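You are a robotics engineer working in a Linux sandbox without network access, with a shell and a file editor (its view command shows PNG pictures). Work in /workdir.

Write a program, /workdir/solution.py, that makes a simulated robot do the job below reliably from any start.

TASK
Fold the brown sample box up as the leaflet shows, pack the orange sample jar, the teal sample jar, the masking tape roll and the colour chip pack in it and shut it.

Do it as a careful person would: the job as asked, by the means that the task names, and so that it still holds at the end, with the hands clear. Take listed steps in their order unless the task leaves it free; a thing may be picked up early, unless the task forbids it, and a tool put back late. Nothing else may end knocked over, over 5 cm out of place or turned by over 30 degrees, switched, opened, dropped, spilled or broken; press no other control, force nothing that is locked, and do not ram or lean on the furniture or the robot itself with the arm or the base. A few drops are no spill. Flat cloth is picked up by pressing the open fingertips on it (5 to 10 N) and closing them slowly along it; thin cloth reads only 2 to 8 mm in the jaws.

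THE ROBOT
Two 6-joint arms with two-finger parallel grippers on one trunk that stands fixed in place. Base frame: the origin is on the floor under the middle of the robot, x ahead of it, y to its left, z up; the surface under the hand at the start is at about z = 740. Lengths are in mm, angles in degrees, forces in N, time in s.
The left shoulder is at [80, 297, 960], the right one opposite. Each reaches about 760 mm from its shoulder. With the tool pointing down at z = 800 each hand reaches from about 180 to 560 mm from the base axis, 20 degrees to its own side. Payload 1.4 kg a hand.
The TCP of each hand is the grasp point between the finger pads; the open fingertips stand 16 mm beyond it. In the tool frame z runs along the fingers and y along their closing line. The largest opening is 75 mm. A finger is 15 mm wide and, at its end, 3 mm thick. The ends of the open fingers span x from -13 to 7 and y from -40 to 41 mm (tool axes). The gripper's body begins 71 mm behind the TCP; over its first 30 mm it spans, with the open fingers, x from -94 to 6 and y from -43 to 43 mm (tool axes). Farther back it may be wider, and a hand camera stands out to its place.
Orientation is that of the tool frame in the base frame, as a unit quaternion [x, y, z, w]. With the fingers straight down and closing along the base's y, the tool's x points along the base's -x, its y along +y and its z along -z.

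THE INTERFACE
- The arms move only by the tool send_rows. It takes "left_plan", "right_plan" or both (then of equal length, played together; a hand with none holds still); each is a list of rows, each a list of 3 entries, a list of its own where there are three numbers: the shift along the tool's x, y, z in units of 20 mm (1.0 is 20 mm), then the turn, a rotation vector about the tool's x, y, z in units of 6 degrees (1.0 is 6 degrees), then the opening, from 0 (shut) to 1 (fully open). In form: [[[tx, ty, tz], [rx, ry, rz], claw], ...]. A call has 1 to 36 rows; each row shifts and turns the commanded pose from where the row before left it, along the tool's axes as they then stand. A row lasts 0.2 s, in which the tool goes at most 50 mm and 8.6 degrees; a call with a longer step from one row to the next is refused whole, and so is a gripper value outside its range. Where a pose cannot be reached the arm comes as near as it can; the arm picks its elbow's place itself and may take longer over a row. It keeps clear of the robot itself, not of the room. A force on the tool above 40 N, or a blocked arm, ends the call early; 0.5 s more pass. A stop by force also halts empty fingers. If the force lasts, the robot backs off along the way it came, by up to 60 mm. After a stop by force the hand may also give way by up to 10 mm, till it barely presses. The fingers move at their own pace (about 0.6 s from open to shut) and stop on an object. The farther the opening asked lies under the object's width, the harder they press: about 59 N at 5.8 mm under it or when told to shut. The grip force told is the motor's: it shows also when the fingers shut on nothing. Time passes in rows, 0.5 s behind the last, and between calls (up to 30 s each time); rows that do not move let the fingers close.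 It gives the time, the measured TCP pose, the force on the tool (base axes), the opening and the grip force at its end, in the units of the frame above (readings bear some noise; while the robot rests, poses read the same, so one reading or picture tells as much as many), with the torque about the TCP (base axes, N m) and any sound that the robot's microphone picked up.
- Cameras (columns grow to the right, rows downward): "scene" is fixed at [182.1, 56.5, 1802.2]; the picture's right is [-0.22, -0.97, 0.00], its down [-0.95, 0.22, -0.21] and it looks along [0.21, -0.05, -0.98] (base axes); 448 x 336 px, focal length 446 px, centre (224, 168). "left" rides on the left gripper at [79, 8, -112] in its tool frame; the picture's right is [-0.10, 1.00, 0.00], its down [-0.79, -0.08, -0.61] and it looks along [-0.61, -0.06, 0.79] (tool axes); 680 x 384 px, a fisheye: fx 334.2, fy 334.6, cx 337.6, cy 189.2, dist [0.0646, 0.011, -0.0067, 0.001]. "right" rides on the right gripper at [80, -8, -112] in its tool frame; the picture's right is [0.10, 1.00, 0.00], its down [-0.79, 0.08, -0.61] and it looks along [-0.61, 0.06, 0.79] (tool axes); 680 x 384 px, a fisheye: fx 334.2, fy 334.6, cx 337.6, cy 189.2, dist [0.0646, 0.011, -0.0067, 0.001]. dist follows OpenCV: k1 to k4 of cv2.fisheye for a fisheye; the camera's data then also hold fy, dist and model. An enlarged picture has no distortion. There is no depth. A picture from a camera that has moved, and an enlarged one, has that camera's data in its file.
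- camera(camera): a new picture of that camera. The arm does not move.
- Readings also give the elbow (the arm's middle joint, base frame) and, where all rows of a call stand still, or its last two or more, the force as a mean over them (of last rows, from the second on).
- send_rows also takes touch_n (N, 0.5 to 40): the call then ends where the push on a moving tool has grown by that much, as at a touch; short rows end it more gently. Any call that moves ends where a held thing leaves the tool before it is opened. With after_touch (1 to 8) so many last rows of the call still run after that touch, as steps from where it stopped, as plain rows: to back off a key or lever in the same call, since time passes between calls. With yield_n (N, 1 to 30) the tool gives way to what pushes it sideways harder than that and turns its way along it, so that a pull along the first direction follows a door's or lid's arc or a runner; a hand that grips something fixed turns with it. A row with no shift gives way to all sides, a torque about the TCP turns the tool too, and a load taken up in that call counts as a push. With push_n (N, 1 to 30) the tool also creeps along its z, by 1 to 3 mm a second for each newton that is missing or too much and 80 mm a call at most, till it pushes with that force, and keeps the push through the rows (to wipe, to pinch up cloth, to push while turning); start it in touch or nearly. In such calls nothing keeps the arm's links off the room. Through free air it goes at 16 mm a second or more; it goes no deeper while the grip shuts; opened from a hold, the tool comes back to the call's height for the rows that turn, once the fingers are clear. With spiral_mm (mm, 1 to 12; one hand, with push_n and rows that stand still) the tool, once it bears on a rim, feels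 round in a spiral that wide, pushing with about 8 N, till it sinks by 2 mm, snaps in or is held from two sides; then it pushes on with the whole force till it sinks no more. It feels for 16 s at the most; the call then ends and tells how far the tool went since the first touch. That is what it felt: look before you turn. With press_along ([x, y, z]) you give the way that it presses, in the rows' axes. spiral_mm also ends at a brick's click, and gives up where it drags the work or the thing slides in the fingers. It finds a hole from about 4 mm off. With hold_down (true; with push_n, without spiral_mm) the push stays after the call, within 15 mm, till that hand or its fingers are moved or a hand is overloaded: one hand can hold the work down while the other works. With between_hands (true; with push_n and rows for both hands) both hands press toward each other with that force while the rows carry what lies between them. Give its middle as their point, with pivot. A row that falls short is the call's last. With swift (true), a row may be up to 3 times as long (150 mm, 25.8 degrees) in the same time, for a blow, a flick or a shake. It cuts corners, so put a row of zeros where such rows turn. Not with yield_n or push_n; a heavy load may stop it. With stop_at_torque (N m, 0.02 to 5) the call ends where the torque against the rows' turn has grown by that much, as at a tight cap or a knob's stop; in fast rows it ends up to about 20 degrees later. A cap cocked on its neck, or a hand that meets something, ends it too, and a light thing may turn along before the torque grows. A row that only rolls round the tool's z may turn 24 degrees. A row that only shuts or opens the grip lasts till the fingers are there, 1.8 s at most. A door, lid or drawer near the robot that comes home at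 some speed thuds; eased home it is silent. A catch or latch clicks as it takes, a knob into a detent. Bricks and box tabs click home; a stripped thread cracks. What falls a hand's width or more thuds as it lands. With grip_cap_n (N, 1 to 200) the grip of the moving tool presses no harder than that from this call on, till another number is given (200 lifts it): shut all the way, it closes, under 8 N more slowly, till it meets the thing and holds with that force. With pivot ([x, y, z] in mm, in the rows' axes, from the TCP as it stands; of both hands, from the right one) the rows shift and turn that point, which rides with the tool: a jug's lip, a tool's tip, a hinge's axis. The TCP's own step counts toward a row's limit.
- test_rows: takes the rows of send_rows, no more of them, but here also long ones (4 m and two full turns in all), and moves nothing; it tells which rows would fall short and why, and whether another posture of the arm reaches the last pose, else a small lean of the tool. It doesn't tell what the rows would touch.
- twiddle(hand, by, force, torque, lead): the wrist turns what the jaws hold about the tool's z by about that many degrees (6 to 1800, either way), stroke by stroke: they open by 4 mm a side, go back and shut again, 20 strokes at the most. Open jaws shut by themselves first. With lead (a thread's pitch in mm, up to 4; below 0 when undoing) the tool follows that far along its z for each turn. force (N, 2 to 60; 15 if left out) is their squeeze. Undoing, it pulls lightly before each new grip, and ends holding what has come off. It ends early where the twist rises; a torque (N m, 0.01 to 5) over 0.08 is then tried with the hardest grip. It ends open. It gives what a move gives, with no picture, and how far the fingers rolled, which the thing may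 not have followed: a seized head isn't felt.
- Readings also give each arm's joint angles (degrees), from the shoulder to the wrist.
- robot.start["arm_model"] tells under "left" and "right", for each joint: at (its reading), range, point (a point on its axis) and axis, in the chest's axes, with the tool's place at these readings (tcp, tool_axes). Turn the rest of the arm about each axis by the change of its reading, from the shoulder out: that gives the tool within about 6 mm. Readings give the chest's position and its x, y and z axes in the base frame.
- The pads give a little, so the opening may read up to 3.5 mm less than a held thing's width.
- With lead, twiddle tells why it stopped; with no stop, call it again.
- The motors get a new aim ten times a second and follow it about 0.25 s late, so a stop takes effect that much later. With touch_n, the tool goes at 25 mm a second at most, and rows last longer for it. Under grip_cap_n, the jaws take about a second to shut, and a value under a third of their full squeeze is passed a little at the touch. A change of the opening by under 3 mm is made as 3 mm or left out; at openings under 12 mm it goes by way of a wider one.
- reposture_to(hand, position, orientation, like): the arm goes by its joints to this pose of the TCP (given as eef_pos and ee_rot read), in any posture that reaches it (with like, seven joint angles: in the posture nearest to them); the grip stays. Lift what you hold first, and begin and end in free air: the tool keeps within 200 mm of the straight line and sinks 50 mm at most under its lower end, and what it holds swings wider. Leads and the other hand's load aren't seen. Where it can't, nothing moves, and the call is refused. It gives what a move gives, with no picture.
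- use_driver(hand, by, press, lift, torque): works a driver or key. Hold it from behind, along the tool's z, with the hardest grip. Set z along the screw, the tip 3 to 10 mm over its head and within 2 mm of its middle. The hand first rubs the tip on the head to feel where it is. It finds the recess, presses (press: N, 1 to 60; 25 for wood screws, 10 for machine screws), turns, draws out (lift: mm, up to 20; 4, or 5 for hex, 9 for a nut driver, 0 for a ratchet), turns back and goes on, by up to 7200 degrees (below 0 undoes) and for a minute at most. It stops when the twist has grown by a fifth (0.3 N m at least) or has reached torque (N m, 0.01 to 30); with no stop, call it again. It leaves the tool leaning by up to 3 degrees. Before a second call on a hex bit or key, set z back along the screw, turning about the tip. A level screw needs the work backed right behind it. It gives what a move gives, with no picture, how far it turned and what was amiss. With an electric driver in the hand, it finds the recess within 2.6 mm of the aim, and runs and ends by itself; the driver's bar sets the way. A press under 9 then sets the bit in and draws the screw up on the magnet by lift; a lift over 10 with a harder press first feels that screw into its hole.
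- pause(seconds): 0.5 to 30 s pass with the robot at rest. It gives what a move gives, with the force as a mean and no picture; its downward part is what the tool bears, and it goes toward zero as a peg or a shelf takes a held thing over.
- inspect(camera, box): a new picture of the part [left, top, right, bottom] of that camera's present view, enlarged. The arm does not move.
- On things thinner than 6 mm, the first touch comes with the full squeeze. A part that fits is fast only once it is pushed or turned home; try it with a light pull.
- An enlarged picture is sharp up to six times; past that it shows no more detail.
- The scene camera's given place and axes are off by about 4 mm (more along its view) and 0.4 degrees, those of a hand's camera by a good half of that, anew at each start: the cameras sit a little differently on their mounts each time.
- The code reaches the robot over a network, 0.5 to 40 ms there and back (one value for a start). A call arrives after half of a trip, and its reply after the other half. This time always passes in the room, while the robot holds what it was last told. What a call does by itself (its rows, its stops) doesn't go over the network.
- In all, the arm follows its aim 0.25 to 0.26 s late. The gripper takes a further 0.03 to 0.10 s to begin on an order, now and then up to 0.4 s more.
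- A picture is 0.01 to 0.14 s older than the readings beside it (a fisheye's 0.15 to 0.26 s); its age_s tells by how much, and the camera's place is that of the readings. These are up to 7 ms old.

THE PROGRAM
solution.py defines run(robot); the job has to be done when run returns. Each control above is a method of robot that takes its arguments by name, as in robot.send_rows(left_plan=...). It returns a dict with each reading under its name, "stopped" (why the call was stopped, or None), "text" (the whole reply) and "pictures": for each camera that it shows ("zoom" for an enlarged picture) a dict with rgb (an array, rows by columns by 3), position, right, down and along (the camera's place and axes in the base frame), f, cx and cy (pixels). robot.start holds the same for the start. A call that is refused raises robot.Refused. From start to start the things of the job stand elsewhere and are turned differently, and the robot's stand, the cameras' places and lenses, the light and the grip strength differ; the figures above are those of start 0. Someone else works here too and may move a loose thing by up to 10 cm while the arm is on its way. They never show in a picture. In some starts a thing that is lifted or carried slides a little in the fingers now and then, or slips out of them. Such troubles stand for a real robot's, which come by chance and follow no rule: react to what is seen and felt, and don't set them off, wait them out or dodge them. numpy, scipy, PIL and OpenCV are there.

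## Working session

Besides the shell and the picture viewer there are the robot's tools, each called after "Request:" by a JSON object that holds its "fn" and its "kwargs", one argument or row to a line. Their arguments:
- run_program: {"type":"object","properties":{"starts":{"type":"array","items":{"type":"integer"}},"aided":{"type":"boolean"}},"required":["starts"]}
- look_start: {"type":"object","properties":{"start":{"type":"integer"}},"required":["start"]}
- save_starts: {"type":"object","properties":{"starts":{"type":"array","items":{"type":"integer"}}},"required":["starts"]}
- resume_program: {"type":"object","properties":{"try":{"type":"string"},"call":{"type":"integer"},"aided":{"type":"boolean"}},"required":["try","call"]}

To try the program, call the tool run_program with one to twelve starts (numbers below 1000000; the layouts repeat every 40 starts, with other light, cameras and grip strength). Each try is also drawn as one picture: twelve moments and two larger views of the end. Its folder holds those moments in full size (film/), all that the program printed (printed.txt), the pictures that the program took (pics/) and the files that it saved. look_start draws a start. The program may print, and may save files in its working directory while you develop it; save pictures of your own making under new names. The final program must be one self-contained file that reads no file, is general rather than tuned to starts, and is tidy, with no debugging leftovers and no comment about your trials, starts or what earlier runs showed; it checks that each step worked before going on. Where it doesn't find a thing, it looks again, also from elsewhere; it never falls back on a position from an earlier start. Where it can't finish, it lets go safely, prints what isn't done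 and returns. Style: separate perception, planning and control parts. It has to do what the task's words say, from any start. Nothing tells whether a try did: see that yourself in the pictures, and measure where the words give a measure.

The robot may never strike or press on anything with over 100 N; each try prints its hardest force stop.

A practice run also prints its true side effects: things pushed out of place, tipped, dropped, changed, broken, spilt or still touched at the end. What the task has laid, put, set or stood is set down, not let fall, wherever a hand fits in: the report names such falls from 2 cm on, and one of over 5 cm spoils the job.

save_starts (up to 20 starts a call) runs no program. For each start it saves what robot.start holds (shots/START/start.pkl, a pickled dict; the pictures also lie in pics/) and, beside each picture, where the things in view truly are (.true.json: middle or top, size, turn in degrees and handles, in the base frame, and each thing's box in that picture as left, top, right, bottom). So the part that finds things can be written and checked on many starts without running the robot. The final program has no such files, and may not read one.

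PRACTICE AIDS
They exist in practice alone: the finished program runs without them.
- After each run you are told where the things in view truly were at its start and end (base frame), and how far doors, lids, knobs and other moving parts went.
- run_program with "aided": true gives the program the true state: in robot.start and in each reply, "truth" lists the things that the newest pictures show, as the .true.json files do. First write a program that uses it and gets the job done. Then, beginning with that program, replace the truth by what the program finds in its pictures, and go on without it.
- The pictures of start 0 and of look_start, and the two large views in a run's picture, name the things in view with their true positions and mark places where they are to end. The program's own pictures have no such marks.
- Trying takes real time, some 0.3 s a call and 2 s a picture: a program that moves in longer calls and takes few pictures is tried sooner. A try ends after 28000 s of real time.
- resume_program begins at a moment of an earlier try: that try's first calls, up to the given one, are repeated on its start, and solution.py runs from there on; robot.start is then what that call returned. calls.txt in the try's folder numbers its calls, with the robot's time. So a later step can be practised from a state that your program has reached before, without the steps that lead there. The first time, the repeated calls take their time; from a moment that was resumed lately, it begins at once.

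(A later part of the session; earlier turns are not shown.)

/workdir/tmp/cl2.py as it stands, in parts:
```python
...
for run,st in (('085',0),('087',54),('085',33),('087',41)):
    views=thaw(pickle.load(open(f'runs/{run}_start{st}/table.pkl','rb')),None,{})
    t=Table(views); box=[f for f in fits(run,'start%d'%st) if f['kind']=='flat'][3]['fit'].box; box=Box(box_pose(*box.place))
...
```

View /workdir/tmp/s2.png

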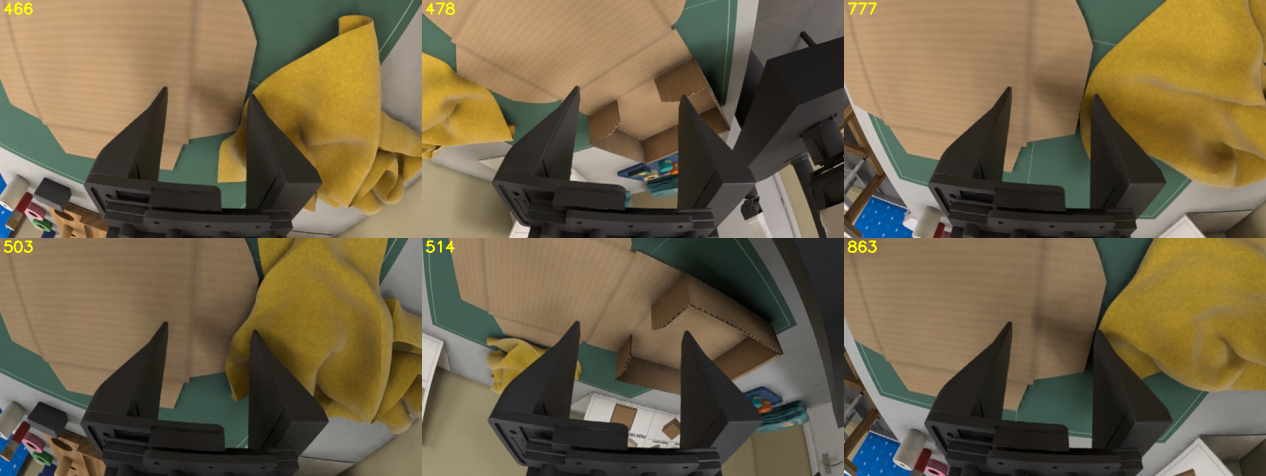

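```bash
cd /workdir && sed -n 318,393p fin/c_vision.py; cat tools/layouts.py; ls -t tmp/*.py | head -40 | tr '\n' ' '; ls runs/*/table.pkl | sed 's/runs\///; s/\/table.pkl//' | tr '\n' ' '
```

```text
    @property
    def firm(self):
        deviation = np.sqrt(np.diag(self.covariance))
        return self.share() > 0.55 and deviation[:2].max() < 1.5 and deviation[5] < 0.7


GRID = 5.0
MAP_X, MAP_Y = np.arange(50, 900, GRID), np.arange(-800, 600, GRID)


def top_map(view, image, z=TABLE):
    """An image of a view laid out on a level plane, rows along x and columns along y."""
    points = np.stack(np.broadcast_arrays(MAP_X[:, None], MAP_Y, z), -1)
    return sample(image * view.free, view.project(points))


def find_blank(view):
    """The flat blank in a picture of the whole table, which is balanced by it."""
    view.balance(match_blank(view))
    return match_blank(view)


def match_blank(view):
    card = 2 * top_map(view, Sight(view).card).astype(np.float32) - 0.7
    found = []
    for turn in range(-70, 71, 2):
        shape = np.zeros((161, 161), np.uint8)
        for panel in PANELS.values():
            corners = np.array(panel[3]) @ rot(Z, turn)[:2, :2].T / GRID + 80
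            cv2.fillConvexPoly(shape, np.round(corners[:, ::-1] * 16).astype(np.int32), 1, shift=4)
        template = 3.0 * shape - 2.0 * cv2.dilate(shape, np.ones((9, 9)))
        merit = cv2.filter2D(card, -1, template, borderType=cv2.BORDER_CONSTANT)
        i, j = np.unravel_index(merit.argmax(), merit.shape)
        found.append((merit[i, j] / shape.sum(), MAP_X[i], MAP_Y[j], turn))
    return Box(box_pose(*max(found)[1:]))


def largest_patch(mask):
    labels, count = ndimage.label(mask)
    return labels == 1 + np.argmax(np.bincount(labels.ravel(), minlength=2)[1:]) if count else mask


class Table:
    """The free part of the table: bounded by its front edge, the right edge of the mat, the tray and the yellow cloth."""

    def __init__(self, views):
        green = blue = False
        votes = 0
        for view in views:
            red, yellow, light = view.chroma()
            steep = np.hypot(MAP_X[:, None] - view.eye[0], MAP_Y - view.eye[1]) < 2.2 * (view.eye[2] - TABLE)
            green |= steep & (top_map(view, (red < -0.22) & (yellow > 0.08) & (yellow < 0.5) & (light > 3.3)) > 0.5)
            blue |= steep & (top_map(view, (red < -0.22) & (yellow < -0.25) & (light > 3.0), TABLE + 8) > 0.5)
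            votes += steep * top_map(view, 2.0 * ((yellow > 0.68) & (red < 0.45) & (light > 3.0)) - 1, TABLE + 10)
        green, blue, cloth = (ndimage.binary_opening(mask, np.ones((3, 3))) for mask in (green, blue, votes > 0.5))
        self.cloth = np.argwhere(cloth) * GRID + [MAP_X[0], MAP_Y[0]]
        rows, columns = np.flatnonzero(green.sum(1) * GRID > 70), np.flatnonzero(green.sum(0) * GRID > 70)
        i, j = np.nonzero(largest_patch(ndimage.binary_closing(blue, np.ones((5, 5)))))
        if min(len(rows), len(columns)) * GRID < 200 or len(i) * GRID ** 2 < 12000:
            raise Failure('the mat or the tray was not found')
        self.edge, self.right = MAP_X[rows[0]] - 30, MAP_Y[columns[0]]
        self.tray = cv2.boxPoints(cv2.minAreaRect(np.float32(np.c_[MAP_X[i], MAP_Y[j]]))).astype(float)

    def from_tray(self, points):
        normals, offsets = panel_planes(self.tray)
        return (points[..., :2] @ normals[:4, :2].T - offsets[:4]).max(-1)

    def trespass(self, points):
        """How far sets of points reach beyond the free part, at the back or toward the tray."""
        return np.maximum(points[..., 0] - self.edge - 380, 28 - self.from_tray(points)).max(-1)

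    def clearance(self, points):
        """About how far the nearest of some points is from what lies to the left of the tray."""
        return np.maximum(self.tray[:, 1].max() + 12 - points[:, 1], points[:, 2] - TABLE - 68).min()


import json,glob,numpy as np
def layout(n):
    o={}
    for f in glob.glob(f'/workdir/shots/{n}/pics/*.true.json'):
        d=json.load(open(f)); d=d if isinstance(d,list) else d.get('things',d)
        for t in d: o[t['name']]=t
    return o
if __name__=='__main__':
    for n in range(40):
        o=layout(n); b=o['brown sample box']; t=o.get('picking tray'); s=o.get('folded teal t-shirt')
        items=[o[k]['centre'] for k in o if 'jar' in k and 'goal' not in k or k in('masking tape roll','colour chip pack')]
        print(n,'box',b['centre'][:2],round(b['yaw']%360-180),'tray',t and (t['centre'][:2],t['yaw']),'edge',s and round((s['centre'][0]-217-47)/50)*50+47,'min item y',min(i[1] for i in items),len(items))
    print(o.keys()); print(o['picking tray'])
tmp/cr.py tmp/dr.py tmp/h.py tmp/pk.py tmp/st.py tmp/q.py tmp/lag.py tmp/sw.py tmp/c65.py tmp/lf.py tmp/c18.py tmp/cl.py tmp/mem50.py tmp/t4.py tmp/t3.py tmp/t2.py tmp/t1.py tmp/ed90.py tmp/cast.py tmp/shirt.py tmp/e.py tmp/cl2.py tmp/a.py tmp/pb.py tmp/lk.py tmp/tr.py tmp/p3.py tmp/e2.py tmp/v1.py tmp/e1.py tmp/o7.py tmp/br.py tmp/p1.py tmp/p2.py tmp/o6.py tmp/o5.py tmp/o4.py tmp/o3.py tmp/o2.py tmp/o1.py 063_start4 064_start2 064_start4 064_start8 065_start1 065_start2 065_start30 065_start37 065_start5 065_start8 067_start1 067_start17 067_start2 067_start37 067_start5 067_start8 085_start0 085_start26 085_start33 085_start5 087_start41 087_start43 087_start47 087_start52 087_start54 087_start60 087_start63 087_start78 088_start40 088_start57 088_start77 089_start117 089_start44 089_start46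 089_start48 089_start49 089_start50 089_start66 089_start70 089_start80 089_start97 092_start11 092_start13 092_start15 092_start16 092_start18 092_start19 092_start2 092_start21 092_start46 092_start5 092_start50 092_start66 095_start62 095_start64 095_start65 095_start67 095_start68 095_start69 095_start71 095_start72 095_start74 095_start75 095_start76 095_start79 097_start120 097_start121 097_start123 097_start124 097_start127 097_start128 097_start129 097_start130 097_start132 097_start137 097_start140 097_start157 
```

```bash
cd /workdir && wc -l fin/*.py && cat fin/d_control.py
```

```text
   195 fin/a_geometry.py
   166 fin/b_model.py
   513 fin/c_vision.py
   225 fin/d_control.py
   623 fin/e_planning.py
   547 fin/f_job.py
  2269 total


# ---------------------------------------------------------------- control

STIFFNESS = np.array([80, 80, 80, 20, 10, 10.0])
FRICTION = np.array([0.18, 1.1, 0.6, 0.55, 0.6, 0.6])
STRAIGHT = 17.0
EMPTY = 12.0


class Stopped(Failure):
    """An arm met something that it should not have."""


class Dropped(Failure):
    """A thing slipped out of the fingers."""


def give(hand, q, wrench):
    """By how many degrees the joints yield when the tool exerts a wrench."""
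    return np.degrees(joint_torques(hand, q, wrench) / STIFFNESS)


class Step:
    """A true tool pose, a jaw opening and the wrench that the tool is to exert there."""

    def __init__(self, T, jaws=None, force=(0, 0, 0), at=None, moment=(0, 0, 0), dwell=0):
        lever = np.zeros(3) if at is None else at - T[:3, 3]
        self.T, self.jaws, self.contact, self.dwell = T, jaws, at, dwell
        self.wrench = np.r_[force, np.cross(lever, force) + moment]


class Move:
    """Steps made in one go. Then, in this order, the arm may settle, work its jaws and wait.

    A gauged move compares the force felt with the one meant, and makes up for the arm's give till it stops pressing.
    A jerky move is one in which pressing fingertips slide; if that trips the force limit, it is made once more.
    """

    def __init__(self, *steps, stride=25, turn=5, lead=1.0, settle=0, jaws=None, grip=200, wait=0, gauged=False, jerky=False):
        self.steps = [step if isinstance(step, Step) else Step(step) for step in steps]
        self.stride, self.turn, self.lead, self.gauged, self.jerky = stride, turn, lead, gauged, jerky
        self.settle, self.jaws, self.grip, self.wait = settle, jaws, grip, wait


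class Arm:
    """Turns true tool poses into rows for one soft arm: its aim leads the goal by the joints' give and friction."""

    def __init__(self, hand, start):
        self.hand = hand
        self.update(start)
        self.calibration = Calibration(hand, inv(self.read) @ View(start['pictures'][hand]).T)
        self.view = self.calibration.correct(start['pictures'][hand], OPEN)
        self.jaws, self.adrift, self.load = min(self.width, OPEN), False, None
        self.resync()

    def update(self, reply):
        get = lambda key: reply[f'{self.hand}_{key}']
        self.read = pose(get('eef_pos'), Rotation.from_quat(get('ee_rot')).as_matrix())
        self.width, self.grip = get('width'), get('finger_force')
        self.force, self.posture = np.array(get('ft_force')), list(get('joint angles'))

    def resync(self):
        self.aim, self.goal, self.trim, self.gain = self.read, Step(self.at), np.zeros(6), 1.0

    @property
    def at(self):
        return chain(self.hand, joints(self.hand, self.read) + self.calibration.offset)

    @property
    def lag(self):
        """How far above its goal the point is with which the tool presses down."""
        return apply(self.at @ inv(self.goal.T), self.goal.contact)[2] - self.goal.contact[2]

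    def room(self, T):
        return room(self.hand, T, self.calibration.offset)

    def command(self, q, wrench):
        q = q - self.calibration.offset + self.trim + give(self.hand, q, self.gain * wrench)
        q[1:4] += max(STRAIGHT - q[2], 0) * np.array([-0.5, 1, -0.5])
        return chain(self.hand, np.clip(q, *LIMITS.T))

    def aims(self, move):
        aims, last = [], joints(self.hand, self.goal.T)
        for step in move.steps:
            self.jaws = self.jaws if step.jaws is None else float(np.clip(step.jaws, 0, OPEN))
            far, angle = gap(self.goal.T, step.T)
            push = np.linalg.norm(step.wrench[:3] - self.goal.wrench[:3])
            count = int(np.ceil(max(far / move.stride, angle / move.turn, push / 5, 0.1)))
            shares = np.arange(1, count + 1) / count
            if move.settle and step is move.steps[-1] and far > 12:
                shares = np.r_[shares * (far - 9), far - 6, far - 3, far] / far
            for s in shares:
                q = joints(self.hand, blend(self.goal.T, step.T, s))
                self.trim = np.clip(self.trim + 3 * (q - last), -move.lead * FRICTION, move.lead * FRICTION)
                aims.append((self.command(q, (1 - s) * self.goal.wrench + s * step.wrench), self.jaws))
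                last = q
            aims += aims[-1:] * step.dwell
            self.goal, self.gain = step, self.gain if step.wrench.any() else 1.0
        return aims

    def correction(self):
        """Aims that overcome the friction which keeps the joints short of the goal."""
        q = joints(self.hand, self.goal.T)
        error = q - joints(self.hand, self.at)
        held = joints(self.hand, self.aim) - joints(self.hand, self.read)
        way = np.sign(error)
        self.trim = np.where(abs(error) > 0.08, way * np.maximum(0.85 * FRICTION, way * held), 0.5 * held)
        return [(self.command(q, self.goal.wrench), self.jaws)] * 2

    def rows(self, aims):
        """Up to a call's worth of rows, each with its aim and the number of aims reached by then."""
        rows, last = [], self.aim
        for index, (T, jaws) in enumerate(aims):
            far, angle = gap(last, T)
            count, first = int(np.ceil(max(far / 48, angle / 8.3, 0.1))), last
            for s in np.arange(1, count + 1) / count:
                aim = blend(first, T, s)
                D, last = inv(last) @ aim, aim
                row = [(D[:3, 3] / 20).tolist(), (rotvec(D[:3, :3]) / 6).tolist(), jaws / OPEN]
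                rows.append((row, aim, index + int(s == 1)))
        return rows[:36]


class Rig:
    """Both arms, the cameras and the microphone."""

    def __init__(self, robot):
        self.robot, self.clicks = robot, 0
        self.arms = {hand: Arm(hand, robot.start) for hand in SIDE}
        self.scene = View(robot.start['pictures']['scene'])

    def call(self, control, **arguments):
        try:
            reply = getattr(self.robot, control)(**arguments)
        except self.robot.Refused as refusal:
            for arm in self.arms.values():
                arm.goal = Step(arm.at)
            raise Stopped(f'{control} was refused: {refusal}')
        if 'left_eef_pos' in reply:
            for arm in self.arms.values():
                arm.update(reply)
        self.clicks += sum(line.count('click') for line in reply['text'].split('\n') if line.startswith('heard'))
        return reply

    def send(self, arm, aims, **options):
        """Plays aims. A stop takes both arms' aims back to where they are; a change in the grip is no reason to end."""
        other = next(other for other in self.arms.values() if other is not arm)
        while aims:
            rows, targets, done = zip(*arm.rows(aims))
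            reply = self.call('send_rows', **{arm.hand + '_plan': list(rows)}, **options)
            stopped = reply['stopped'] or ('would meet' in reply['text'] and 'it would have met the robot') or ''
            arm.adrift |= bool(stopped) or 'out of reach' in reply['text']
            eased_grip = 'held thing left' in stopped
            if arm.load and eased_grip:
                self.call('pause', seconds=2)
            dropped = arm.load and (arm.width < EMPTY or arm.grip < 2)
            if dropped or stopped and not eased_grip:
                arm.resync()
            else:
                arm.aim = arm.read if stopped else targets[-1]
            if reply['stopped']:
                self.restore(other, keep=eased_grip or f'({other.hand} hand)' not in reply['text'])
            if dropped:
                thing, arm.load = arm.load, None
                raise Dropped(f'the {thing.name} slipped out of the fingers')
            if stopped and not eased_grip:
                raise Stopped(f'the {arm.hand} arm was stopped: {stopped}')
            row = re.search(r'stopped in row (\d+)', reply['text'])
            aims = aims[min(done[int(row[1]) - 1 if row else -1], len(aims) - 1) if stopped else done[-1]:]

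    def restore(self, arm, keep):
        """After the other arm's stop, an arm that was holding the box presses again."""
        pressing, arm.aim, arm.adrift = arm.aim, arm.read, True
        if keep and arm.goal.wrench.any():
            self.send(arm, [(blend(arm.read, pressing, 0.5), arm.jaws), (pressing, arm.jaws)])
        else:
            arm.resync()

    def make(self, arm, move):
        self.send(arm, arm.aims(move))
        for _ in range(3 if move.settle else 0):
            if gap(arm.at, arm.goal.T)[0] > move.settle:
                self.send(arm, arm.correction())
        if move.gauged:
            meant = arm.goal.wrench[:3]
            arm.gain = np.clip(arm.gain * (meant @ meant) / max(-arm.force @ meant, 1), 0.9, 1.5)
        if move.jaws is not None:
            arm.jaws, arm.load = float(move.jaws), None
            self.send(arm, [(arm.aim, arm.jaws)], grip_cap_n=move.grip)
        if move.wait:
            self.call('pause', seconds=move.wait)

    def perform(self, hand, *moves):
        for move in moves:
            try:
                self.make(self.arms[hand], move)
            except Stopped:
                if not move.jerky:
                    raise
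                self.make(self.arms[hand], move)

    def anchor(self, hand):
        """In free air: gives the arm a known aim again after it fell short of one."""
        arm = self.arms[hand]
        if arm.adrift:
            T = arm.read
            self.call('reposture_to', hand=hand, position=T[:3, 3].tolist(), like=arm.posture,
                      orientation=Rotation.from_matrix(T[:3, :3]).as_quat().tolist())
            arm.resync()
            arm.aim, arm.adrift = T, False

    def look(self, camera):
        """A view taken once the arms have come to rest, without what they hide."""
        self.call('pause', seconds=0.9)
        picture, own = self.call('camera', camera=camera)['pictures'][camera], self.arms.get(camera)
        view = own.calibration.correct(picture, own.width) if own else View(picture, self.scene.cast)
        for arm in self.arms.values():
            if arm.load:
                view.hide(apply(arm.at, [[0, 0, 8]]), 0.65 * arm.load.length)
            if arm is not own:
                elbow, wrist = linkage(arm.hand, joints(arm.hand, arm.at))[1][2:4]
                view.hide(hand_points(arm.at, arm.width), 11)
                view.hide(np.linspace(elbow, wrist, 10), 40)
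        return view
```

```bash
cd /workdir && cat fin/e_planning.py
```

```text
# ---------------------------------------------------------------- planning: the hand's way through the room

PARK = {'left': pose([270, 450, 1000], rot(Y, -15) @ DOWN), 'right': pose([250, -520, 1020], rot(Y, -15) @ DOWN)}


def outward(hand, point):
    """Level direction from an arm's shoulder to a point."""
    return unit([point[0] - 60, point[1] - 300 * SIDE[hand], 0])


def leant(hand, T, lean):
    """The pose with its fingers pointing farther away from the shoulder, their tips kept."""
    tip = apply(T, [0, 0, TIP])
    return about(tip, np.cross(outward(hand, tip), Z), lean) @ T


def eased(hand, T):
    """The pose, leant as far as reaching it takes."""
    return next((leant(hand, T, lean) for lean in range(0, 50, 2) if solve_arm(hand, leant(hand, T, lean))[1] > 2), T)


def route(arm, box, T, jaws):
    """A move through free air to a pose, high enough to pass the box."""
    hand, A = arm.hand, arm.goal.T
    for clear in (90, 140, 190, 240, 290):
        up, over = (eased(hand, pose([*P[:2, 3], max(P[2, 3], TABLE + TIP + clear)], P[:3, :3])) for P in (A, T))
        first, last = joints(hand, up), joints(hand, over)
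        across = []
        for s in np.linspace(0, 1, int(abs(last - first).max() / 8) + 3)[1:]:
            across.append(chain(hand, (1 - s) * first + s * last))
            across[-1][2, 3] = max(across[-1][2, 3], (1 - s) * up[2, 3] + s * over[2, 3])
        if box.clearance(np.array([hand_points(P, OPEN) for P in across])) > 12:
            break
    steps = [Step(up, dwell=int(up[2, 3] > A[2, 3] + 5))] + [Step(P, jaws) for P in across]
    steps[-1].dwell = 1
    return Move(*steps, Step(eased(hand, T), dwell=1), stride=35, turn=8)


class Plan:
    """Moves of one hand that begin in free air, and some kept for later.

    `touches` are the panels that it is meant to meet, `outcome` the angles at which it should leave creases.
    """

    def __init__(self, hand, box, moves, touches=(), cost=0.0, outcome=(), things=(), later=()):
        self.hand, self.moves, self.later, self.cost = hand, moves, later, cost
        self.steps = [step for move in (*moves, *later) for step in move.steps]
        self.poses = np.array([step.T for step in self.steps])
        self.box, self.touches, self.outcome, self.things = box, touches, dict(outcome), things

    def swept(self):
        """Points on the hand all along the moves."""
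        points, width = [], OPEN
        for move in self.moves:
            for step in move.steps:
                width = width if step.jaws is None else step.jaws
                points.append(hand_points(step.T, width))
            width = width if move.jaws is None else move.jaws
        return np.concatenate(points)

    def shortfall(self):
        """How much nearer than is safe the hand comes to other panels and things."""
        return max(0, 3 - self.box.clearance(self.swept, self.touches), *(3 - thing.clearance(self.swept) for thing in self.things))

    def footprint(self):
        """Points round the part of the table that the hand comes down to."""
        low = np.r_[self.swept[self.swept[:, 2] < TABLE + 15], [self.box.at(0, 0)]]
        return low[np.unique([np.argmax(low @ [cos(way), sin(way), 0]) for way in range(0, 360, 45)])]

    def shift(self, D):
        self.box = self.box.changed(D @ self.box.B)
        for step in self.steps:
            step.T = D @ step.T

    def room(self, offset, shifts=np.eye(4)):
        """Room that the arm has along the plan, also if the box stood shifted. Where it presses, it aims well beyond."""
        aims = self.poses.copy()
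        for aim, step, q in zip(aims, self.steps, joints(self.hand, self.poses)):
            if np.linalg.norm(step.wrench[:3]) > 6:
                aim[:] = step.T @ inv(chain(self.hand, q)) @ chain(self.hand, q - offset + 1.15 * give(self.hand, q, step.wrench))
        shifts = shifts[..., None, :, :]
        return np.minimum(room(self.hand, shifts @ self.poses, offset), (body_clearance(shifts @ aims) - 8) / 2).min(-1)

    def rating(self, offset, shifts=np.eye(4)):
        free = self.room(offset, shifts)
        return np.where(free > 0, np.minimum(free, 12), 3 * free - 20) - self.cost - 2 * self.shortfall


def look_pose(arm, box, target, turn, heights):
    """A pose in which a hand's camera sees a point between the fingers, or None if there is none with that turn."""
    hand, mount, (yaw, pitch, roll) = arm.hand, arm.calibration.mount, turn
    for height, lean in itertools.product(heights, (0, 12, 24, 36, -12)):
        R = rot(Z, bearing(*outward(hand, target)[:2])) @ rot(Y, -lean) @ rot(Z, yaw) @ DOWN @ rot(X, roll) @ rot(Y, pitch)
        ray, eye = R @ [-sin(27), 0, cos(27)], R @ (mount[:3, 3] - TIP * Z)
        T = tip_pose(target - eye + ray * (TABLE + height + eye[2] - target[2]) / min(ray[2], -0.3), R)
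        if arm.room(T) > 6 and (T @ mount)[0, 3] > PLATFORM and box.clearance(hand_points(T, OPEN)) > 25:
            return T
    return None


def plan_looks(arm, box, other, loose=(), turns=None, heights=(100, 160, 220)):
    """Poses from which a hand's camera measures the box well, best first."""
    hand, view, prior = arm.hand, copy.copy(arm.view), foreknowledge(loose, ADRIFT if turns else LEVEL)
    poses = box.poses()
    middle = lambda name: apply(poses[name], [*np.mean(PANELS[name][3], 0), 0])
    targets = [middle(name) for name in ('base', 'back', loose[0] if loose else 'front')]
    weights = np.array([1, 1, 1, 3, 3, 3] + [0.5 * (name in loose) for name in HINGES])
    found = []
    for target, turn in itertools.product(targets, turns or itertools.product((-90, -45, 0, 45, 90), (-20, 0, 22), (0,))):
        T = look_pose(arm, box, target, turn, heights)
        if T is None or gap(T, other.goal.T)[0] < 260:
            continue
        view.T = T @ arm.calibration.mount
        J = Marks(view, box, every=3).jacobian()
        doubt = np.sqrt(weights @ np.diag(np.linalg.inv(2 * J.T @ J + prior)))
        found.append((doubt + 0.001 * abs(joints(hand, T) - joints(hand, arm.goal.T)).max(), T))
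    return [T for _, T in sorted(found, key=lambda entry: entry[0])]


def rate_places(box, table, tasks, arms, shifts):
    """How well the arms could do all of some tasks, each a list of plans, if the box were shifted in given ways."""
    rating = np.full(len(shifts), 12.0)
    for plans in tasks:
        low = moved(plans[0].footprint(), shifts)
        contacts = [step.contact for step in plans[0].steps if step.contact is not None and step.wrench[2] < -5]
        pressed = moved(np.array([box.at(0, 0), *contacts]), shifts)
        trespass = np.max([table.edge + 20 - pressed[..., 0].min(1), 12 - abs(low[..., 0].min(1) - table.edge),
                           table.trespass(low)], 0).clip(0)
        rating = np.minimum(rating, np.max([plan.rating(arms[plan.hand].calibration.offset, shifts) for plan in plans], 0) - trespass / 2)
    return rating


def choose_place(box, table, now, soon, arms, turnable):
    """A better place for the box if the tasks to be done now call for one, with an eye to those that come soon."""
    def trespass(shifts):
        corners = box.corners()
        low = corners[corners[:, 2] < TABLE + 45]
        return np.max([table.edge + 3 - moved(corners[:4], shifts)[..., 0].min(1), table.right + 10 - moved(corners, shifts)[..., 1].min(1),
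                       table.trespass(moved(np.r_[low, (low + np.roll(low, 1, 0)) / 2], shifts))], 0).clip(0)

    now, stay = [list(plans) for plans in now], np.eye(4)[None]
    present = (rate_places(box, table, now, arms, stay) - trespass(stay) / 2)[0]
    if present > 7:
        return None
    turns = np.arange(-30, 31, 5) if turnable else box.place[2:]
    places = np.array(list(itertools.product(np.arange(300, 540, 10), np.arange(-340, -40, 10), turns)))
    shifts = np.array([box_pose(*place) for place in places]) @ inv(box.B)
    outside = trespass(shifts)
    places, shifts, outside = (column[outside < outside.min() + 10] for column in (places, shifts, outside))
    rating = rate_places(box, table, now, arms, shifts) - outside / 2
    outlook = rate_places(box, table, [list(plans) for plans in soon], arms, shifts).clip(-30, 9)
    change = abs(places - box.place)
    best = np.argmax(rating + 0.3 * outlook - change @ [0.01, 0.01, 0.03])
    return box_pose(*places[best]) if rating[best] > present + 3 and np.any(change[best] > [5, 5, 2]) else None


def plan_drag(box, B, hand='right'):
    """Both fingertips press on the blank and slide it over the table; that cannot turn it."""
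    shift, press = B[:3, 3] - box.B[:3, 3], 14
    slide = 0.62 * press * shift / (np.linalg.norm(shift) + 3)
    spots = ((0, 0), (-25, -25), (-25, 25)) if hand == 'right' else ((0, -10), (0, 40), (0, 110), (0, 165))
    for spot, yaw, lean in itertools.product(spots, (0, 90, 180, -90), (0, 20)):
        point = box.at(*spot, CARD / 2)
        R = box.B[:3, :3] @ rot(Z, yaw) @ DOWN
        R = max((R @ rot(Y, way * lean) for way in (1, -1)), key=lambda R: R[:, 2] @ outward(hand, point))
        first, last = tip_pose(point, R), tip_pose(point + shift, R)
        pushed = lambda T, force, dwell=0: Step(T, None, force - press * Z, apply(T, TIP * Z), dwell=dwell)
        yield Plan(hand, box, [
            Move(Step(pose(65 * Z) @ first, 60)),
            Move(pose(4 * Z) @ first, settle=2),
            Move(pushed(first, 0), lead=0),
            Move(pushed(first, slide), pushed(last, slide, 2), stride=12),
            Move(pushed(last, 0), last, pose(65 * Z) @ last)], list(PANELS), cost=lean / 5 + max(spot[1] - 25, 0) / 30)


def plan_lift_cloth(box, spot):
    """Pinches up a cloth that lies on the blank. The later moves lay it down again, a little farther from the blank."""
    for yaw, lean in itertools.product((0, 25, -25), (0, 12, 24, 32, 40)):
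        T = leant('right', tip_pose(spot, rot(Z, yaw + bearing(*outward('right', spot)[:2])) @ DOWN), lean)
        above = lambda height, aside=0: pose(height * Z + aside * box.B[:3, 0]) @ T
        yield Plan('right', box, [
            Move(Step(above(80), 50)), Move(above(6), stride=15, settle=2),
            Move(Step(T, None, -6 * Z, spot), lead=0, jaws=0, grip=GENTLE), Move(T, above(70), stride=12)],
            list(PANELS), lean / 6 + abs(yaw) / 25,
            later=[Move(above(50, 35), above(15, 35), stride=12, jaws=50), Move(above(90, 35), stride=15)])


def grasp_pose(box, name, point, camera, lean=0):
    """Hand that comes down the face of a standing panel to take it between the pads."""
    P = box.poses()[name]
    normal = P[:3, 2]
    return tip_pose(apply(P, [*point, 0]), axes(-Z + normal * normal[2], camera * np.cross(Z, normal)) @ rot(Y, lean))


def plan_carry(box, B, sides=('near', 'far'), tilt=88):
    """Takes a standing side between the pads, which keep it from leaning in, and slides and turns the box by it."""
    for side, v, camera, lean in itertools.product(sides, (0, -30, 35), (1, -1), (0, 15, -15)):
        if box.angles[side] > 60:
            T = grasp_pose(box.changed(**{side: min(box.angles[side], tilt)}), side, (124 if side == 'far' else -124, v), camera, lean)
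            way = [blend(box.B, B, s) @ inv(box.B) @ T for s in (0.25, 0.5, 0.75, 1)]
            yield Plan('right', box, [
                Move(Step(T @ pose(-45 * Z), 36)), Move(T, settle=2, jaws=0),
                Move(*way, stride=12, turn=3, settle=2, jaws=36), Move(way[-1] @ pose(-45 * Z))],
                branch(side), abs(lean) / 5 + abs(v) / 30)


def plan_spread(box, side):
    return plan_carry(box, box.B, [side], 85)


# ---------------------------------------------------------------- planning: folds

class Section:
    """Finger poses in a cut across a level crease: a runs inward from it, roll leans the hand inward."""

    def __init__(self, box, name, along, camera, pitch=0):
        self.c, self.k = box.crease(name, along)
        self.n = np.cross(self.k, Z)
        _, point, axis, outline = PANELS[name]
        self.length = ((np.array(outline) - point) @ np.cross(Z, axis)[:2]).max()
        self.R = rot(self.n, pitch) @ axes(-Z, camera * self.k)
        self.inner = np.sign(self.R[:, 1] @ self.n)

    def spot(self, a, z=0.0):
        return self.c + a * self.n + (CARD / 2 + z) * Z

    def hand(self, tip, roll, width):
        """The pose with the inner fingertip at a point; for the outer one, give a negative width."""
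        return tip_pose(tip, rot(self.k, roll) @ self.R, self.inner * width / 2)

    def stand(self, a, roll, width, z=0.0):
        return self.hand(self.spot(a, z), roll, width)

    def on_panel(self, angle, radius, off=0.0):
        return self.c + rot(self.k, angle) @ (off * Z - radius * self.n)

    def edge(self, angle):
        return self.length * cos(angle), self.length * sin(angle)


def sections(box, name):
    """The cuts at which the right hand may take a panel, each with its cost."""
    along = -238 if 'wing' in name else 0 if name in ('near', 'far') else -15
    for camera, pitch in itertools.product((1, -1), (0, 10, -10)):
        yield Section(box, name, along, camera, pitch), abs(pitch) / 2


def pinch(cut, angle, roll, press, push, moment):
    """One fingertip sits in the crease, the other takes the panel's edge, and the hand rolls inward."""
    lean, flat = -2.8, angle < 8
    reach, height = cut.edge(angle)
    wide, width = min(OPEN, reach + 15), cut.edge(angle - lean)[0] - 4.5
    at = cut.spot(-10 if angle < 4 else 3)
    jaws = lambda r: width - 3.2 * flat * (int(r > 5) + int(r > 22))
    return width, [
        Move(Step(cut.stand(9, lean, wide, height + 22), wide)),
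        Move(cut.stand(9, lean, wide, 3), stride=12, settle=1.5),
        Move(Step(cut.stand(9, lean, wide), None, -19 * Z, at, dwell=1), lead=0, gauged=True),
        Move(Step(cut.stand(-1, lean, width + 2), None, -19 * Z + 0.6 * push * cut.n, at), lead=0, jaws=width, jerky=True),
        Move(*(Step(cut.stand(-2.5, r, width + 2), jaws(r), -press * Z + push * cut.n, cut.spot(-2.5), cut.k * moment * min(1, r / 23))
               for r in np.linspace(0, roll, 7)[1:]), turn=4, lead=0.7)]


PINCHES = ((24, 6.5), (26, 7), (21, 7), (24, 4))


def plan_crease(box, name, forces=PINCHES[0]):
    """Gives a flat panel its first bend, with given forces downward and inward."""
    for (cut, cost), roll in itertools.product(sections(box, name), (41, 35)):
        width, moves = pinch(cut, box.angles[name], roll, *forces, 350)
        moves[-1].wait = 4
        moves.append(Move(Step(cut.stand(-2.5, 0.7 * roll, width + 16), width + 16, -5 * Z, cut.spot(-2.5), dwell=2),
                          cut.stand(5.5, 0.5 * roll, width + 24, 12), Step(cut.stand(7, 0, OPEN, 50), OPEN), turn=4))
        yield Plan('right', box, moves, branch(name) + lineage(name)[1:2], cost + (41 - roll), {name: rest_angle(roll + 2)})


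def sprung_back(box, name, held):
    """The angles after a panel was held over; far over, a side's ears are bent back by the blank."""
< truncated lines 283-334 >
...n, cut.spot(radius + 5), dwell=2), turn=2))
        moves[-1].wait = 10
        moves.append(Move(*(Step(cut.stand(a, r, w), w, -press * Z, pin) for r, w in ((roll, last + 4), (30, 52), (25, 62), (18, OPEN))),
                          Step(cut.stand(a, 5, OPEN), OPEN, -10 * Z, pin), cut.stand(a, 3, OPEN, 5), cut.stand(a, 3, OPEN, 70)))
        yield Plan('right', box, moves, branch(name) + lineage(name)[1:2], cost + (41 - roll) / 2, sprung_back(box, name, held))


def plan_ear(box, name, held):
    """Clamps an ear from above and twists it round its crease, then sets its side upright again."""
    side, start, press = PANELS[name][0], box.angles[name], 7
    su, sv = np.sign(np.mean(PANELS[name][3], 0))
    c, k = box.crease(name)
    middle = box.at(su * 85, sv * 30)
    for camera, lean, ahead in itertools.product((1, -1), (0, 12, -12), (0, 10, 20)):
        T = grasp_pose(box, name, (su * 124, sv * 120), camera, lean)
        if T[:3, 0] @ (T[:3, 3] - c) > 0:
            T = grasp_pose(box, name, (su * 124, sv * 130), camera, lean)
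        turned = lambda angle, tilt=min(box.angles[side], 87): box.carried(name, T, **{name: angle, side: tilt})
        first, rest = start + ahead, rest_angle(held)
        yield Plan('right', box, [
            Move(Step(turned(first, box.angles[side]) @ pose([0, 0, -40]), 36 + ahead)),
            Move(turned(first, box.angles[side]), settle=1, jaws=0),
            Move(*(Step(turned(a), 0, -press * Z, middle, k * 90 * (a > first)) for a in np.linspace(first, held, 18)),
                 turn=8, wait=10),
            Move(*(Step(turned(a), 0, -press * Z * (a > rest + 5), middle) for a in np.linspace(held, rest, 6)[1:]), turn=8),
            Move(Step(turned(rest, 95), 0, -5 * Z, dwell=2), jaws=36),
            Move(turned(rest, 92) @ pose([0, 0, -45]))], [name, side], abs(lean) / 4 + ahead / 8, {name: rest - 2})


def plan_pin(box):
    """The shut right hand presses the base to the table."""
    spot = box.at(-20, -58, CARD / 2)
    for lean in (0, 12):
        R = box.B[:3, :3] @ rot(X, 10) @ rot(Y, -lean) @ DOWN
        yield Plan('right', box, [
            Move(Step(tip_pose(spot + 65 * Z, R), 0)),
            Move(tip_pose(spot + 3 * Z, R), settle=1.5),
            Move(Step(tip_pose(spot, R), 0, -25 * Z, spot), lead=0)], ['base'], lean / 4)


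def plan_raise_front(box, least=76):
    """The left hand's lower finger slips under the tongue and swings it up about the front crease, in to a least radius."""
    for pitch in (10, 0, 20):
        cut = Section(box, 'front', 0, -1, pitch)

        def under(a, z, inward=0, up=0):
            return Step(cut.hand(cut.spot(a, z), -45, -54), 54, inward * cut.n + up * Z, cut.spot(a, z))

        def arc(angle, force=4.5):
            radius = np.interp(angle, (5, 35), (96, least))
            return under(-radius * cos(angle), radius * sin(angle), force * sin(angle) + cos(angle), force * cos(angle))

        yield Plan('left', box, [
            Move(under(-122, 40)),
            Move(under(-122, 3), settle=1.5),
            Move(under(-97, 3, 1), stride=10),
            Move(*map(arc, (8, 16, 25, 35, 45, 55, 65, 75, 85, 95, 103)), stride=12, wait=8),
            Move(arc(85, 0), arc(70, 0), arc(55, 0), under(-95, 85), under(-115, 95), stride=15)],
            branch('front'), abs(pitch - 10) / 5, {'front': 50})


DOUBLED = {'front': 90, 'inner': 180, 'near': 90, 'far': 90, **dict.fromkeys(EARS[:2], 90)}


def astride(box, pitch, a, z, roll, width, inward=0, down=0):
    """A step of the left hand over the near end of the front wall, given by its inner fingertip."""
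    cut = Section(box, 'front', 53 * sin(pitch) / cos(pitch) - 80, -1, pitch)
    return Step(cut.hand(cut.spot(a, z), roll, width), width, inward * cut.n - down * Z, cut.spot(a, z))


def plan_roll_over(box):
    """The outer finger stands the front wall up while the inner one rolls its top and the inner wall over the ears.

    The hand ends on the base with the doubled wall between its pads. Its later moves loosen and renew that hold.
    """
    for pitch in (33, 28):
        at = functools.partial(astride, box, pitch)
        loosen, *holds = (Move(at(3.4 + width / 2, 8, 0, width, 0, 4), lead=0, wait=1) for width in (13.5, 9.2, 8.2, 10.2))
        yield Plan('left', box, [
            Move(at(-90, 120, -45, 56)), Move(at(-75, 68, -45, 56), settle=2),
            Move(at(-45, 68, -45, 56, 1), at(-5, 72, -45, 56, 2), at(35, 72, -45, 56, 3), stride=10),
            Move(at(34, 53, -30, 42, 3, 2), at(27, 40, -15, 30, 2, 2), at(20, 28, 0, 22, 1, 1), stride=8, turn=4),
            Move(at(11.5, 22, 0, 13, 0, 3), lead=0), Move(at(8, 22, 0, 9.2, 0, 5), lead=0, wait=1),
            Move(at(15, 22, 0, 18, 0, 8), lead=0), Move(at(15, 20, 0, 18, 0, 12), lead=0),
            loosen, holds[0]], branch('front') + ['base', 'near', *EARS[:2]], (33 - pitch) / 2, DOUBLED, later=[loosen, *holds])


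def plan_lock(box):
    """The shut right hand comes round the left one onto the far end of the doubled wall.

    Its later moves press ever harder, and the last one takes it back the way it came.
    """
    ridge = box.at(76, 83, 56)
    for roll, pitch in itertools.product((6, 14, 22), (0, 8, 14)):
        R = box.B[:3, :3] @ rot(X, roll) @ rot(Y, -pitch) @ rot(Z, -90) @ DOWN
        T, aside = tip_pose(ridge, R), tip_pose(box.at(85, -45, 100), R)
        ease, *presses = (Move(Step(T, 0, -force * Z, ridge), lead=0) for force in (10, 32, 35, 37))
        yield Plan('right', box, [Move(Step(aside, 0)), Move(pose(35 * Z) @ T), Move(pose(4 * Z) @ T, settle=1), ease],
                   branch('front') + ['far', *EARS[:2]], abs(roll - 14) / 8 + pitch / 4, later=[ease, *presses, Move(T, pose(35 * Z) @ T, aside)])


# ---------------------------------------------------------------- planning: the lid

AJAR = 27
SHUT = {'back': 88, 'lid': 93, 'flap': 86}
LID_SWINGS = [{'back': back, 'lid': lid, 'flap': 60} for back, lid in ((45, 10), (50, 30), (50, 50), (65, 55), (75, 65), (85, 75))]


def plan_hold(box):
    """The left hand clamps the front wall and keeps the box on the table."""
    for along, pitch in ((-52, 33), (-58, 27), (-40, 38)):
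        cut = Section(box, 'front', along, -1, pitch)
        T = cut.hand(cut.spot(3.4, 25), 0, 0)
        yield Plan('left', box, [Move(Step(T @ pose(-45 * Z), 40)), Move(T, settle=1.5, jaws=0),
                                 Move(Step(T, 0, -16 * Z), lead=0)], branch('front') + list(EARS[:2]), abs(pitch - 33) / 3)


def plan_lift_lid(box):
    """Takes the tuck flap between the pads and swings the back wall up by it, pulling so that the lid stays straight."""
    hinge = box.crease('back')[0]
    for camera, lean, top in itertools.product((1, -1), (0, 10, -10, 20, -20), (72, 66)):
        T = grasp_pose(box, 'flap', (-10, -326), camera, lean)

        def swung(angle, pull=3.5):
            P = box.carried('flap', T, back=angle, lid=box.angles['lid'] * (1 - angle / top / 2))
            return Step(P, None, pull * unit(P[:3, 3] - hinge))

        rest = rest_angle(top) - 5
        yield Plan('right', box, [
            Move(Step(T @ pose(-40 * Z), 36)), Move(T, settle=1.5, jaws=0),
            Move(*map(swung, np.linspace(box.angles['back'], top, 12)[1:]), wait=10),
            Move(*map(swung, np.linspace(top, rest, 5)[1:], (3, 2, 1, 0)), jaws=36), Move(swung(rest, 0).T @ pose(-40 * Z))],
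            branch('back'), abs(lean) / 10 + (72 - top) / 3, {'back': rest - 7})


def plan_push_lid(box):
    """The shut right hand pushes the lid from behind, ever nearer to its crease, till the back wall stands against the ears."""
    def behind(total, force=0, radius=None, off=0):
        P = box.changed(back=min(total, 90), lid=max(total - 90, 0)).poses()['lid']
        tip = apply(P, [0, -139.3 - (radius or np.interp(total, (50, 80), (135, 100))), -3.5 - off])
        tilt = np.interp(total, (70, 90, 110), (55, 50, 40))
        return Step(tip_pose(tip, box.B[:3, :3] @ rot(X, tilt) @ rot(Y, -pitch) @ DOWN), 0, force * P[:3, 2], tip)

    start = box.angles['back'] + box.angles['lid']
    for pitch in (20, 10, 30):
        yield Plan('right', box, [
            Move(behind(start - 3, 0, 215, 12)),
            Move(behind(start - 3, 0, 175, 4), behind(start), stride=15),
            Move(*(behind(total, 2.5) for total in np.linspace(start, 104, 7)[1:]), stride=15, wait=10),
            Move(*map(behind, (90, 70, 50)), behind(44, 0, 215, 12), stride=15)],
            branch('back'), abs(pitch - 20) / 5, {'back': 40})


def plan_backstop(box):
    """The left hand's lower fingertip stands on the table and its upper one keeps the box from sliding."""
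    for pitch in (20, 10, 30):
        cut = Section(box, 'front', 0, -1, pitch)
        foot = cut.spot(-50, -CARD)
        T = cut.hand(foot, -45, -60)
        yield Plan('left', box, [
            Move(Step(pose(40 * Z - 25 * cut.n) @ T, 60)), Move(pose(3 * Z) @ T, stride=12, settle=1.5),
            Move(Step(T, 60, -14 * Z, foot), lead=0)], branch('front'), abs(pitch - 20) / 5)


def corner(box, pitch, opening, push=1.0, back=0):
    """The open right hand astride the lid's crease: its upper tip on the lid, its lower one behind the back wall."""
    P, v = box.changed(back=90, lid=90 - opening).poses()['lid'], box.B[:3, 1]
    upper = apply(P, [0, -139.3 - 62, -CARD / 2])
    across = upper - box.at(0, -88.5, 40)
    R = (box.B[:3, :3] @ rot(X, min(bearing(across @ v, across[2]), 58))
         @ rot(Y, -pitch - np.interp(opening, (20, 70), (0, 10))) @ DOWN)
    return Step(tip_pose(upper - back * v, R, np.sign(R[:, 1] @ v) * (OPEN / 2 + 1)), OPEN, 6.1 * push * P[:3, 2], upper)


def plan_lower_lid(box):
    """Folds the lid down till the tuck flap hangs over the front wall.

    Its later moves steady the lid, dip the flap in ever harder, press the lid home and leave it, or else open it again.
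    """
    behind = -86.6 - apply(inv(box.B) @ box.poses()['lid'], [[0, -139.3, 0], [0, -235, 0]])[:, 1].min()
    away = pose(30 * Z - 15 * box.B[:3, 1])
    for pitch in (10, 20, 0):
        at = functools.partial(corner, box, pitch)
        low = at(90, 0, behind + 8)
        yield Plan('right', box, [
            Move(Step(low.T @ pose(-80 * Z), OPEN)), Move(low, stride=15),
            Move(*map(at, (90, 75, 60, 47, 36)), at(AJAR, 0.6), stride=10)],
            branch('back') + ['near', 'far', *EARS], abs(pitch - 10) / 5, later=[
                Move(at(AJAR, 0.6), settle=2),
                Move(at(18), at(10, 1.3), stride=5, wait=1), *(Move(at(10, push), wait=1) for push in (1.8, 2.3, 2.8, 3.3, 3.7, 4)),
                Move(at(5, 1.3), at(0, 1.5), stride=5, wait=10),
                Move(at(0, 0), away @ at(0).T, away @ away @ away @ at(0).T, stride=6),
                Move(*(at(opening, 0.5) for opening in (36, 47, 60, 75)), at(90, 0), at(90, 0, 60), stride=10)])


def plan_press_lid(box):
    """The shut right hand presses the lid home behind its tuck flap."""
    spot = apply(box.poses()['lid'], [0, -280, -CARD / 2])
    home = box.at(0, 54, 48)
    for yaw, lean in itertools.product((0, 90, -90), (0, 15)):
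        R = leant('right', pose(spot, box.B[:3, :3] @ rot(Z, yaw) @ DOWN), lean)[:3, :3]
        T = tip_pose(home, R)
        yield Plan('right', box, [Move(Step(tip_pose(spot + 60 * Z, R), 0)), Move(tip_pose(spot + 8 * Z, R)),
                                  Move(Step(T, 0, -7 * Z, home), stride=8, wait=5), Move(T, pose(70 * Z) @ T, stride=12)],
                   list(PANELS), lean / 5, SHUT)


def wedge(box, v, z, inward=0, down=0):
    """The shut left hand with its inner face upright before the tuck flap."""
    tip = box.at(0, v, z)
    return Step(Section(box, 'front', 0, -1, 20).hand(tip, -20, 0), 0, -inward * box.B[:3, 1] - down * Z, tip)


def plan_wedge(box):
    yield Plan('left', box, [Move(wedge(box, 125, 66)), Move(wedge(box, 76, 60, 4))], list(PANELS))


# ---------------------------------------------------------------- planning: packing

PITCHES = (0, 20, 26, 32, 38, -10)
GENTLE = 12


def grip_cost(hand, pitch):
    return max(pitch / 15, -pitch / 7) + 2 * (hand == 'right')


def grip_pose(thing, pitch):
    """The hand round a thing, closing across its width."""
    R = rot(Y, -pitch) @ DOWN
    return thing.T @ pose(13 * Z - R @ [-3, 0, TIP - 8], R)


def plan_pick(box, table, hand, thing, pitch, others):
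    """Grips a thing, with the fingertips well away from the tray's rim. The later move lifts it."""
    wide = thing.width + 22
    for turn in range(0, 360, 20 if thing.round else 180):
        T = grip_pose(thing.placed(thing.T @ pose(R=rot(Z, turn))), pitch)
        from_rim = abs(table.from_tray(apply(T, [[0, wide / 2, TIP], [0, -wide / 2, TIP]])) + 8).min()
        yield Plan(hand, box, [Move(Step(pose(60 * Z) @ T, wide)), Move(T, stride=15, settle=1.5, jaws=0, grip=GENTLE)],
                   ['base'], grip_cost(hand, pitch) + max(14 - from_rim, 0) / 3, things=[table, *others],
                   later=[Move(pose(60 * Z) @ T, stride=15)])


def set_down(thing, T):
    release = thing.width + 12
    return [Move(pose(75 * Z) @ T), Move(pose(3 * Z) @ T, stride=15, settle=1.5),
            Move(Step(T, None, -1.5 * Z), lead=0, jaws=release, grip=GENTLE), Move(Step(T, release), pose(75 * Z) @ T, stride=15)]


def plan_place(box, hand, thing, pitch, others):
    for turn in range(0, 360, 20):
        T = grip_pose(thing.placed(box.B @ pose([*thing.spot, CARD / 2], rot(Z, turn))), pitch)
        yield Plan(hand, box, set_down(thing, T), ['base'], grip_cost(hand, pitch), things=others)


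# ---------------------------------------------------------------- planning: what the arms will have to reach

def forecast_walls(box):
    up = box.changed(near=89, far=89)
    if box.angles['far'] < 60:
        return [plan_crease(box, 'far'), plan_stand(box.changed(far=18), 'far', 148)]
    return [plan_overfold(up.changed(near=78), 'near', 148), plan_crease(up, 'inner'), *forecast_ears(up)]


def forecast_ears(box):
    tasks = [plan_ear(box, ear, 146) for ear in EARS if box.angles[ear] < 80]
    return [plan_raise_front(box), *tasks] if box.angles['front'] < 80 else tasks


def forecast_front(box):
    return [plan_pin(box), plan_roll_over(box.changed(front=50)), plan_lock(box.changed(**DOUBLED))]


def forecast_wings(box):
    up = box.changed(**{'near wing': 88, 'far wing': 88})
    tasks = [plan_crease(up, 'flap'), plan_stand(up.changed(flap=18), 'flap', 100)]
    if box.angles['far wing'] < 80:
        tasks.append(plan_stand(box.changed(**{'far wing': 18}), 'far wing', 149))
    if box.angles['near wing'] < 80:
        tasks += [plan_crease(box, 'near wing'), plan_overfold(up.changed(**{'near wing': 78}), 'near wing', 149)]
    return tasks


def forecast_lid(box):
    return [plan_hold(box), plan_lift_lid(box), plan_push_lid(box.changed(back=35))]


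def forecast_closing(box):
    return [plan_backstop(box), plan_lower_lid(box), plan_wedge(box)]
```

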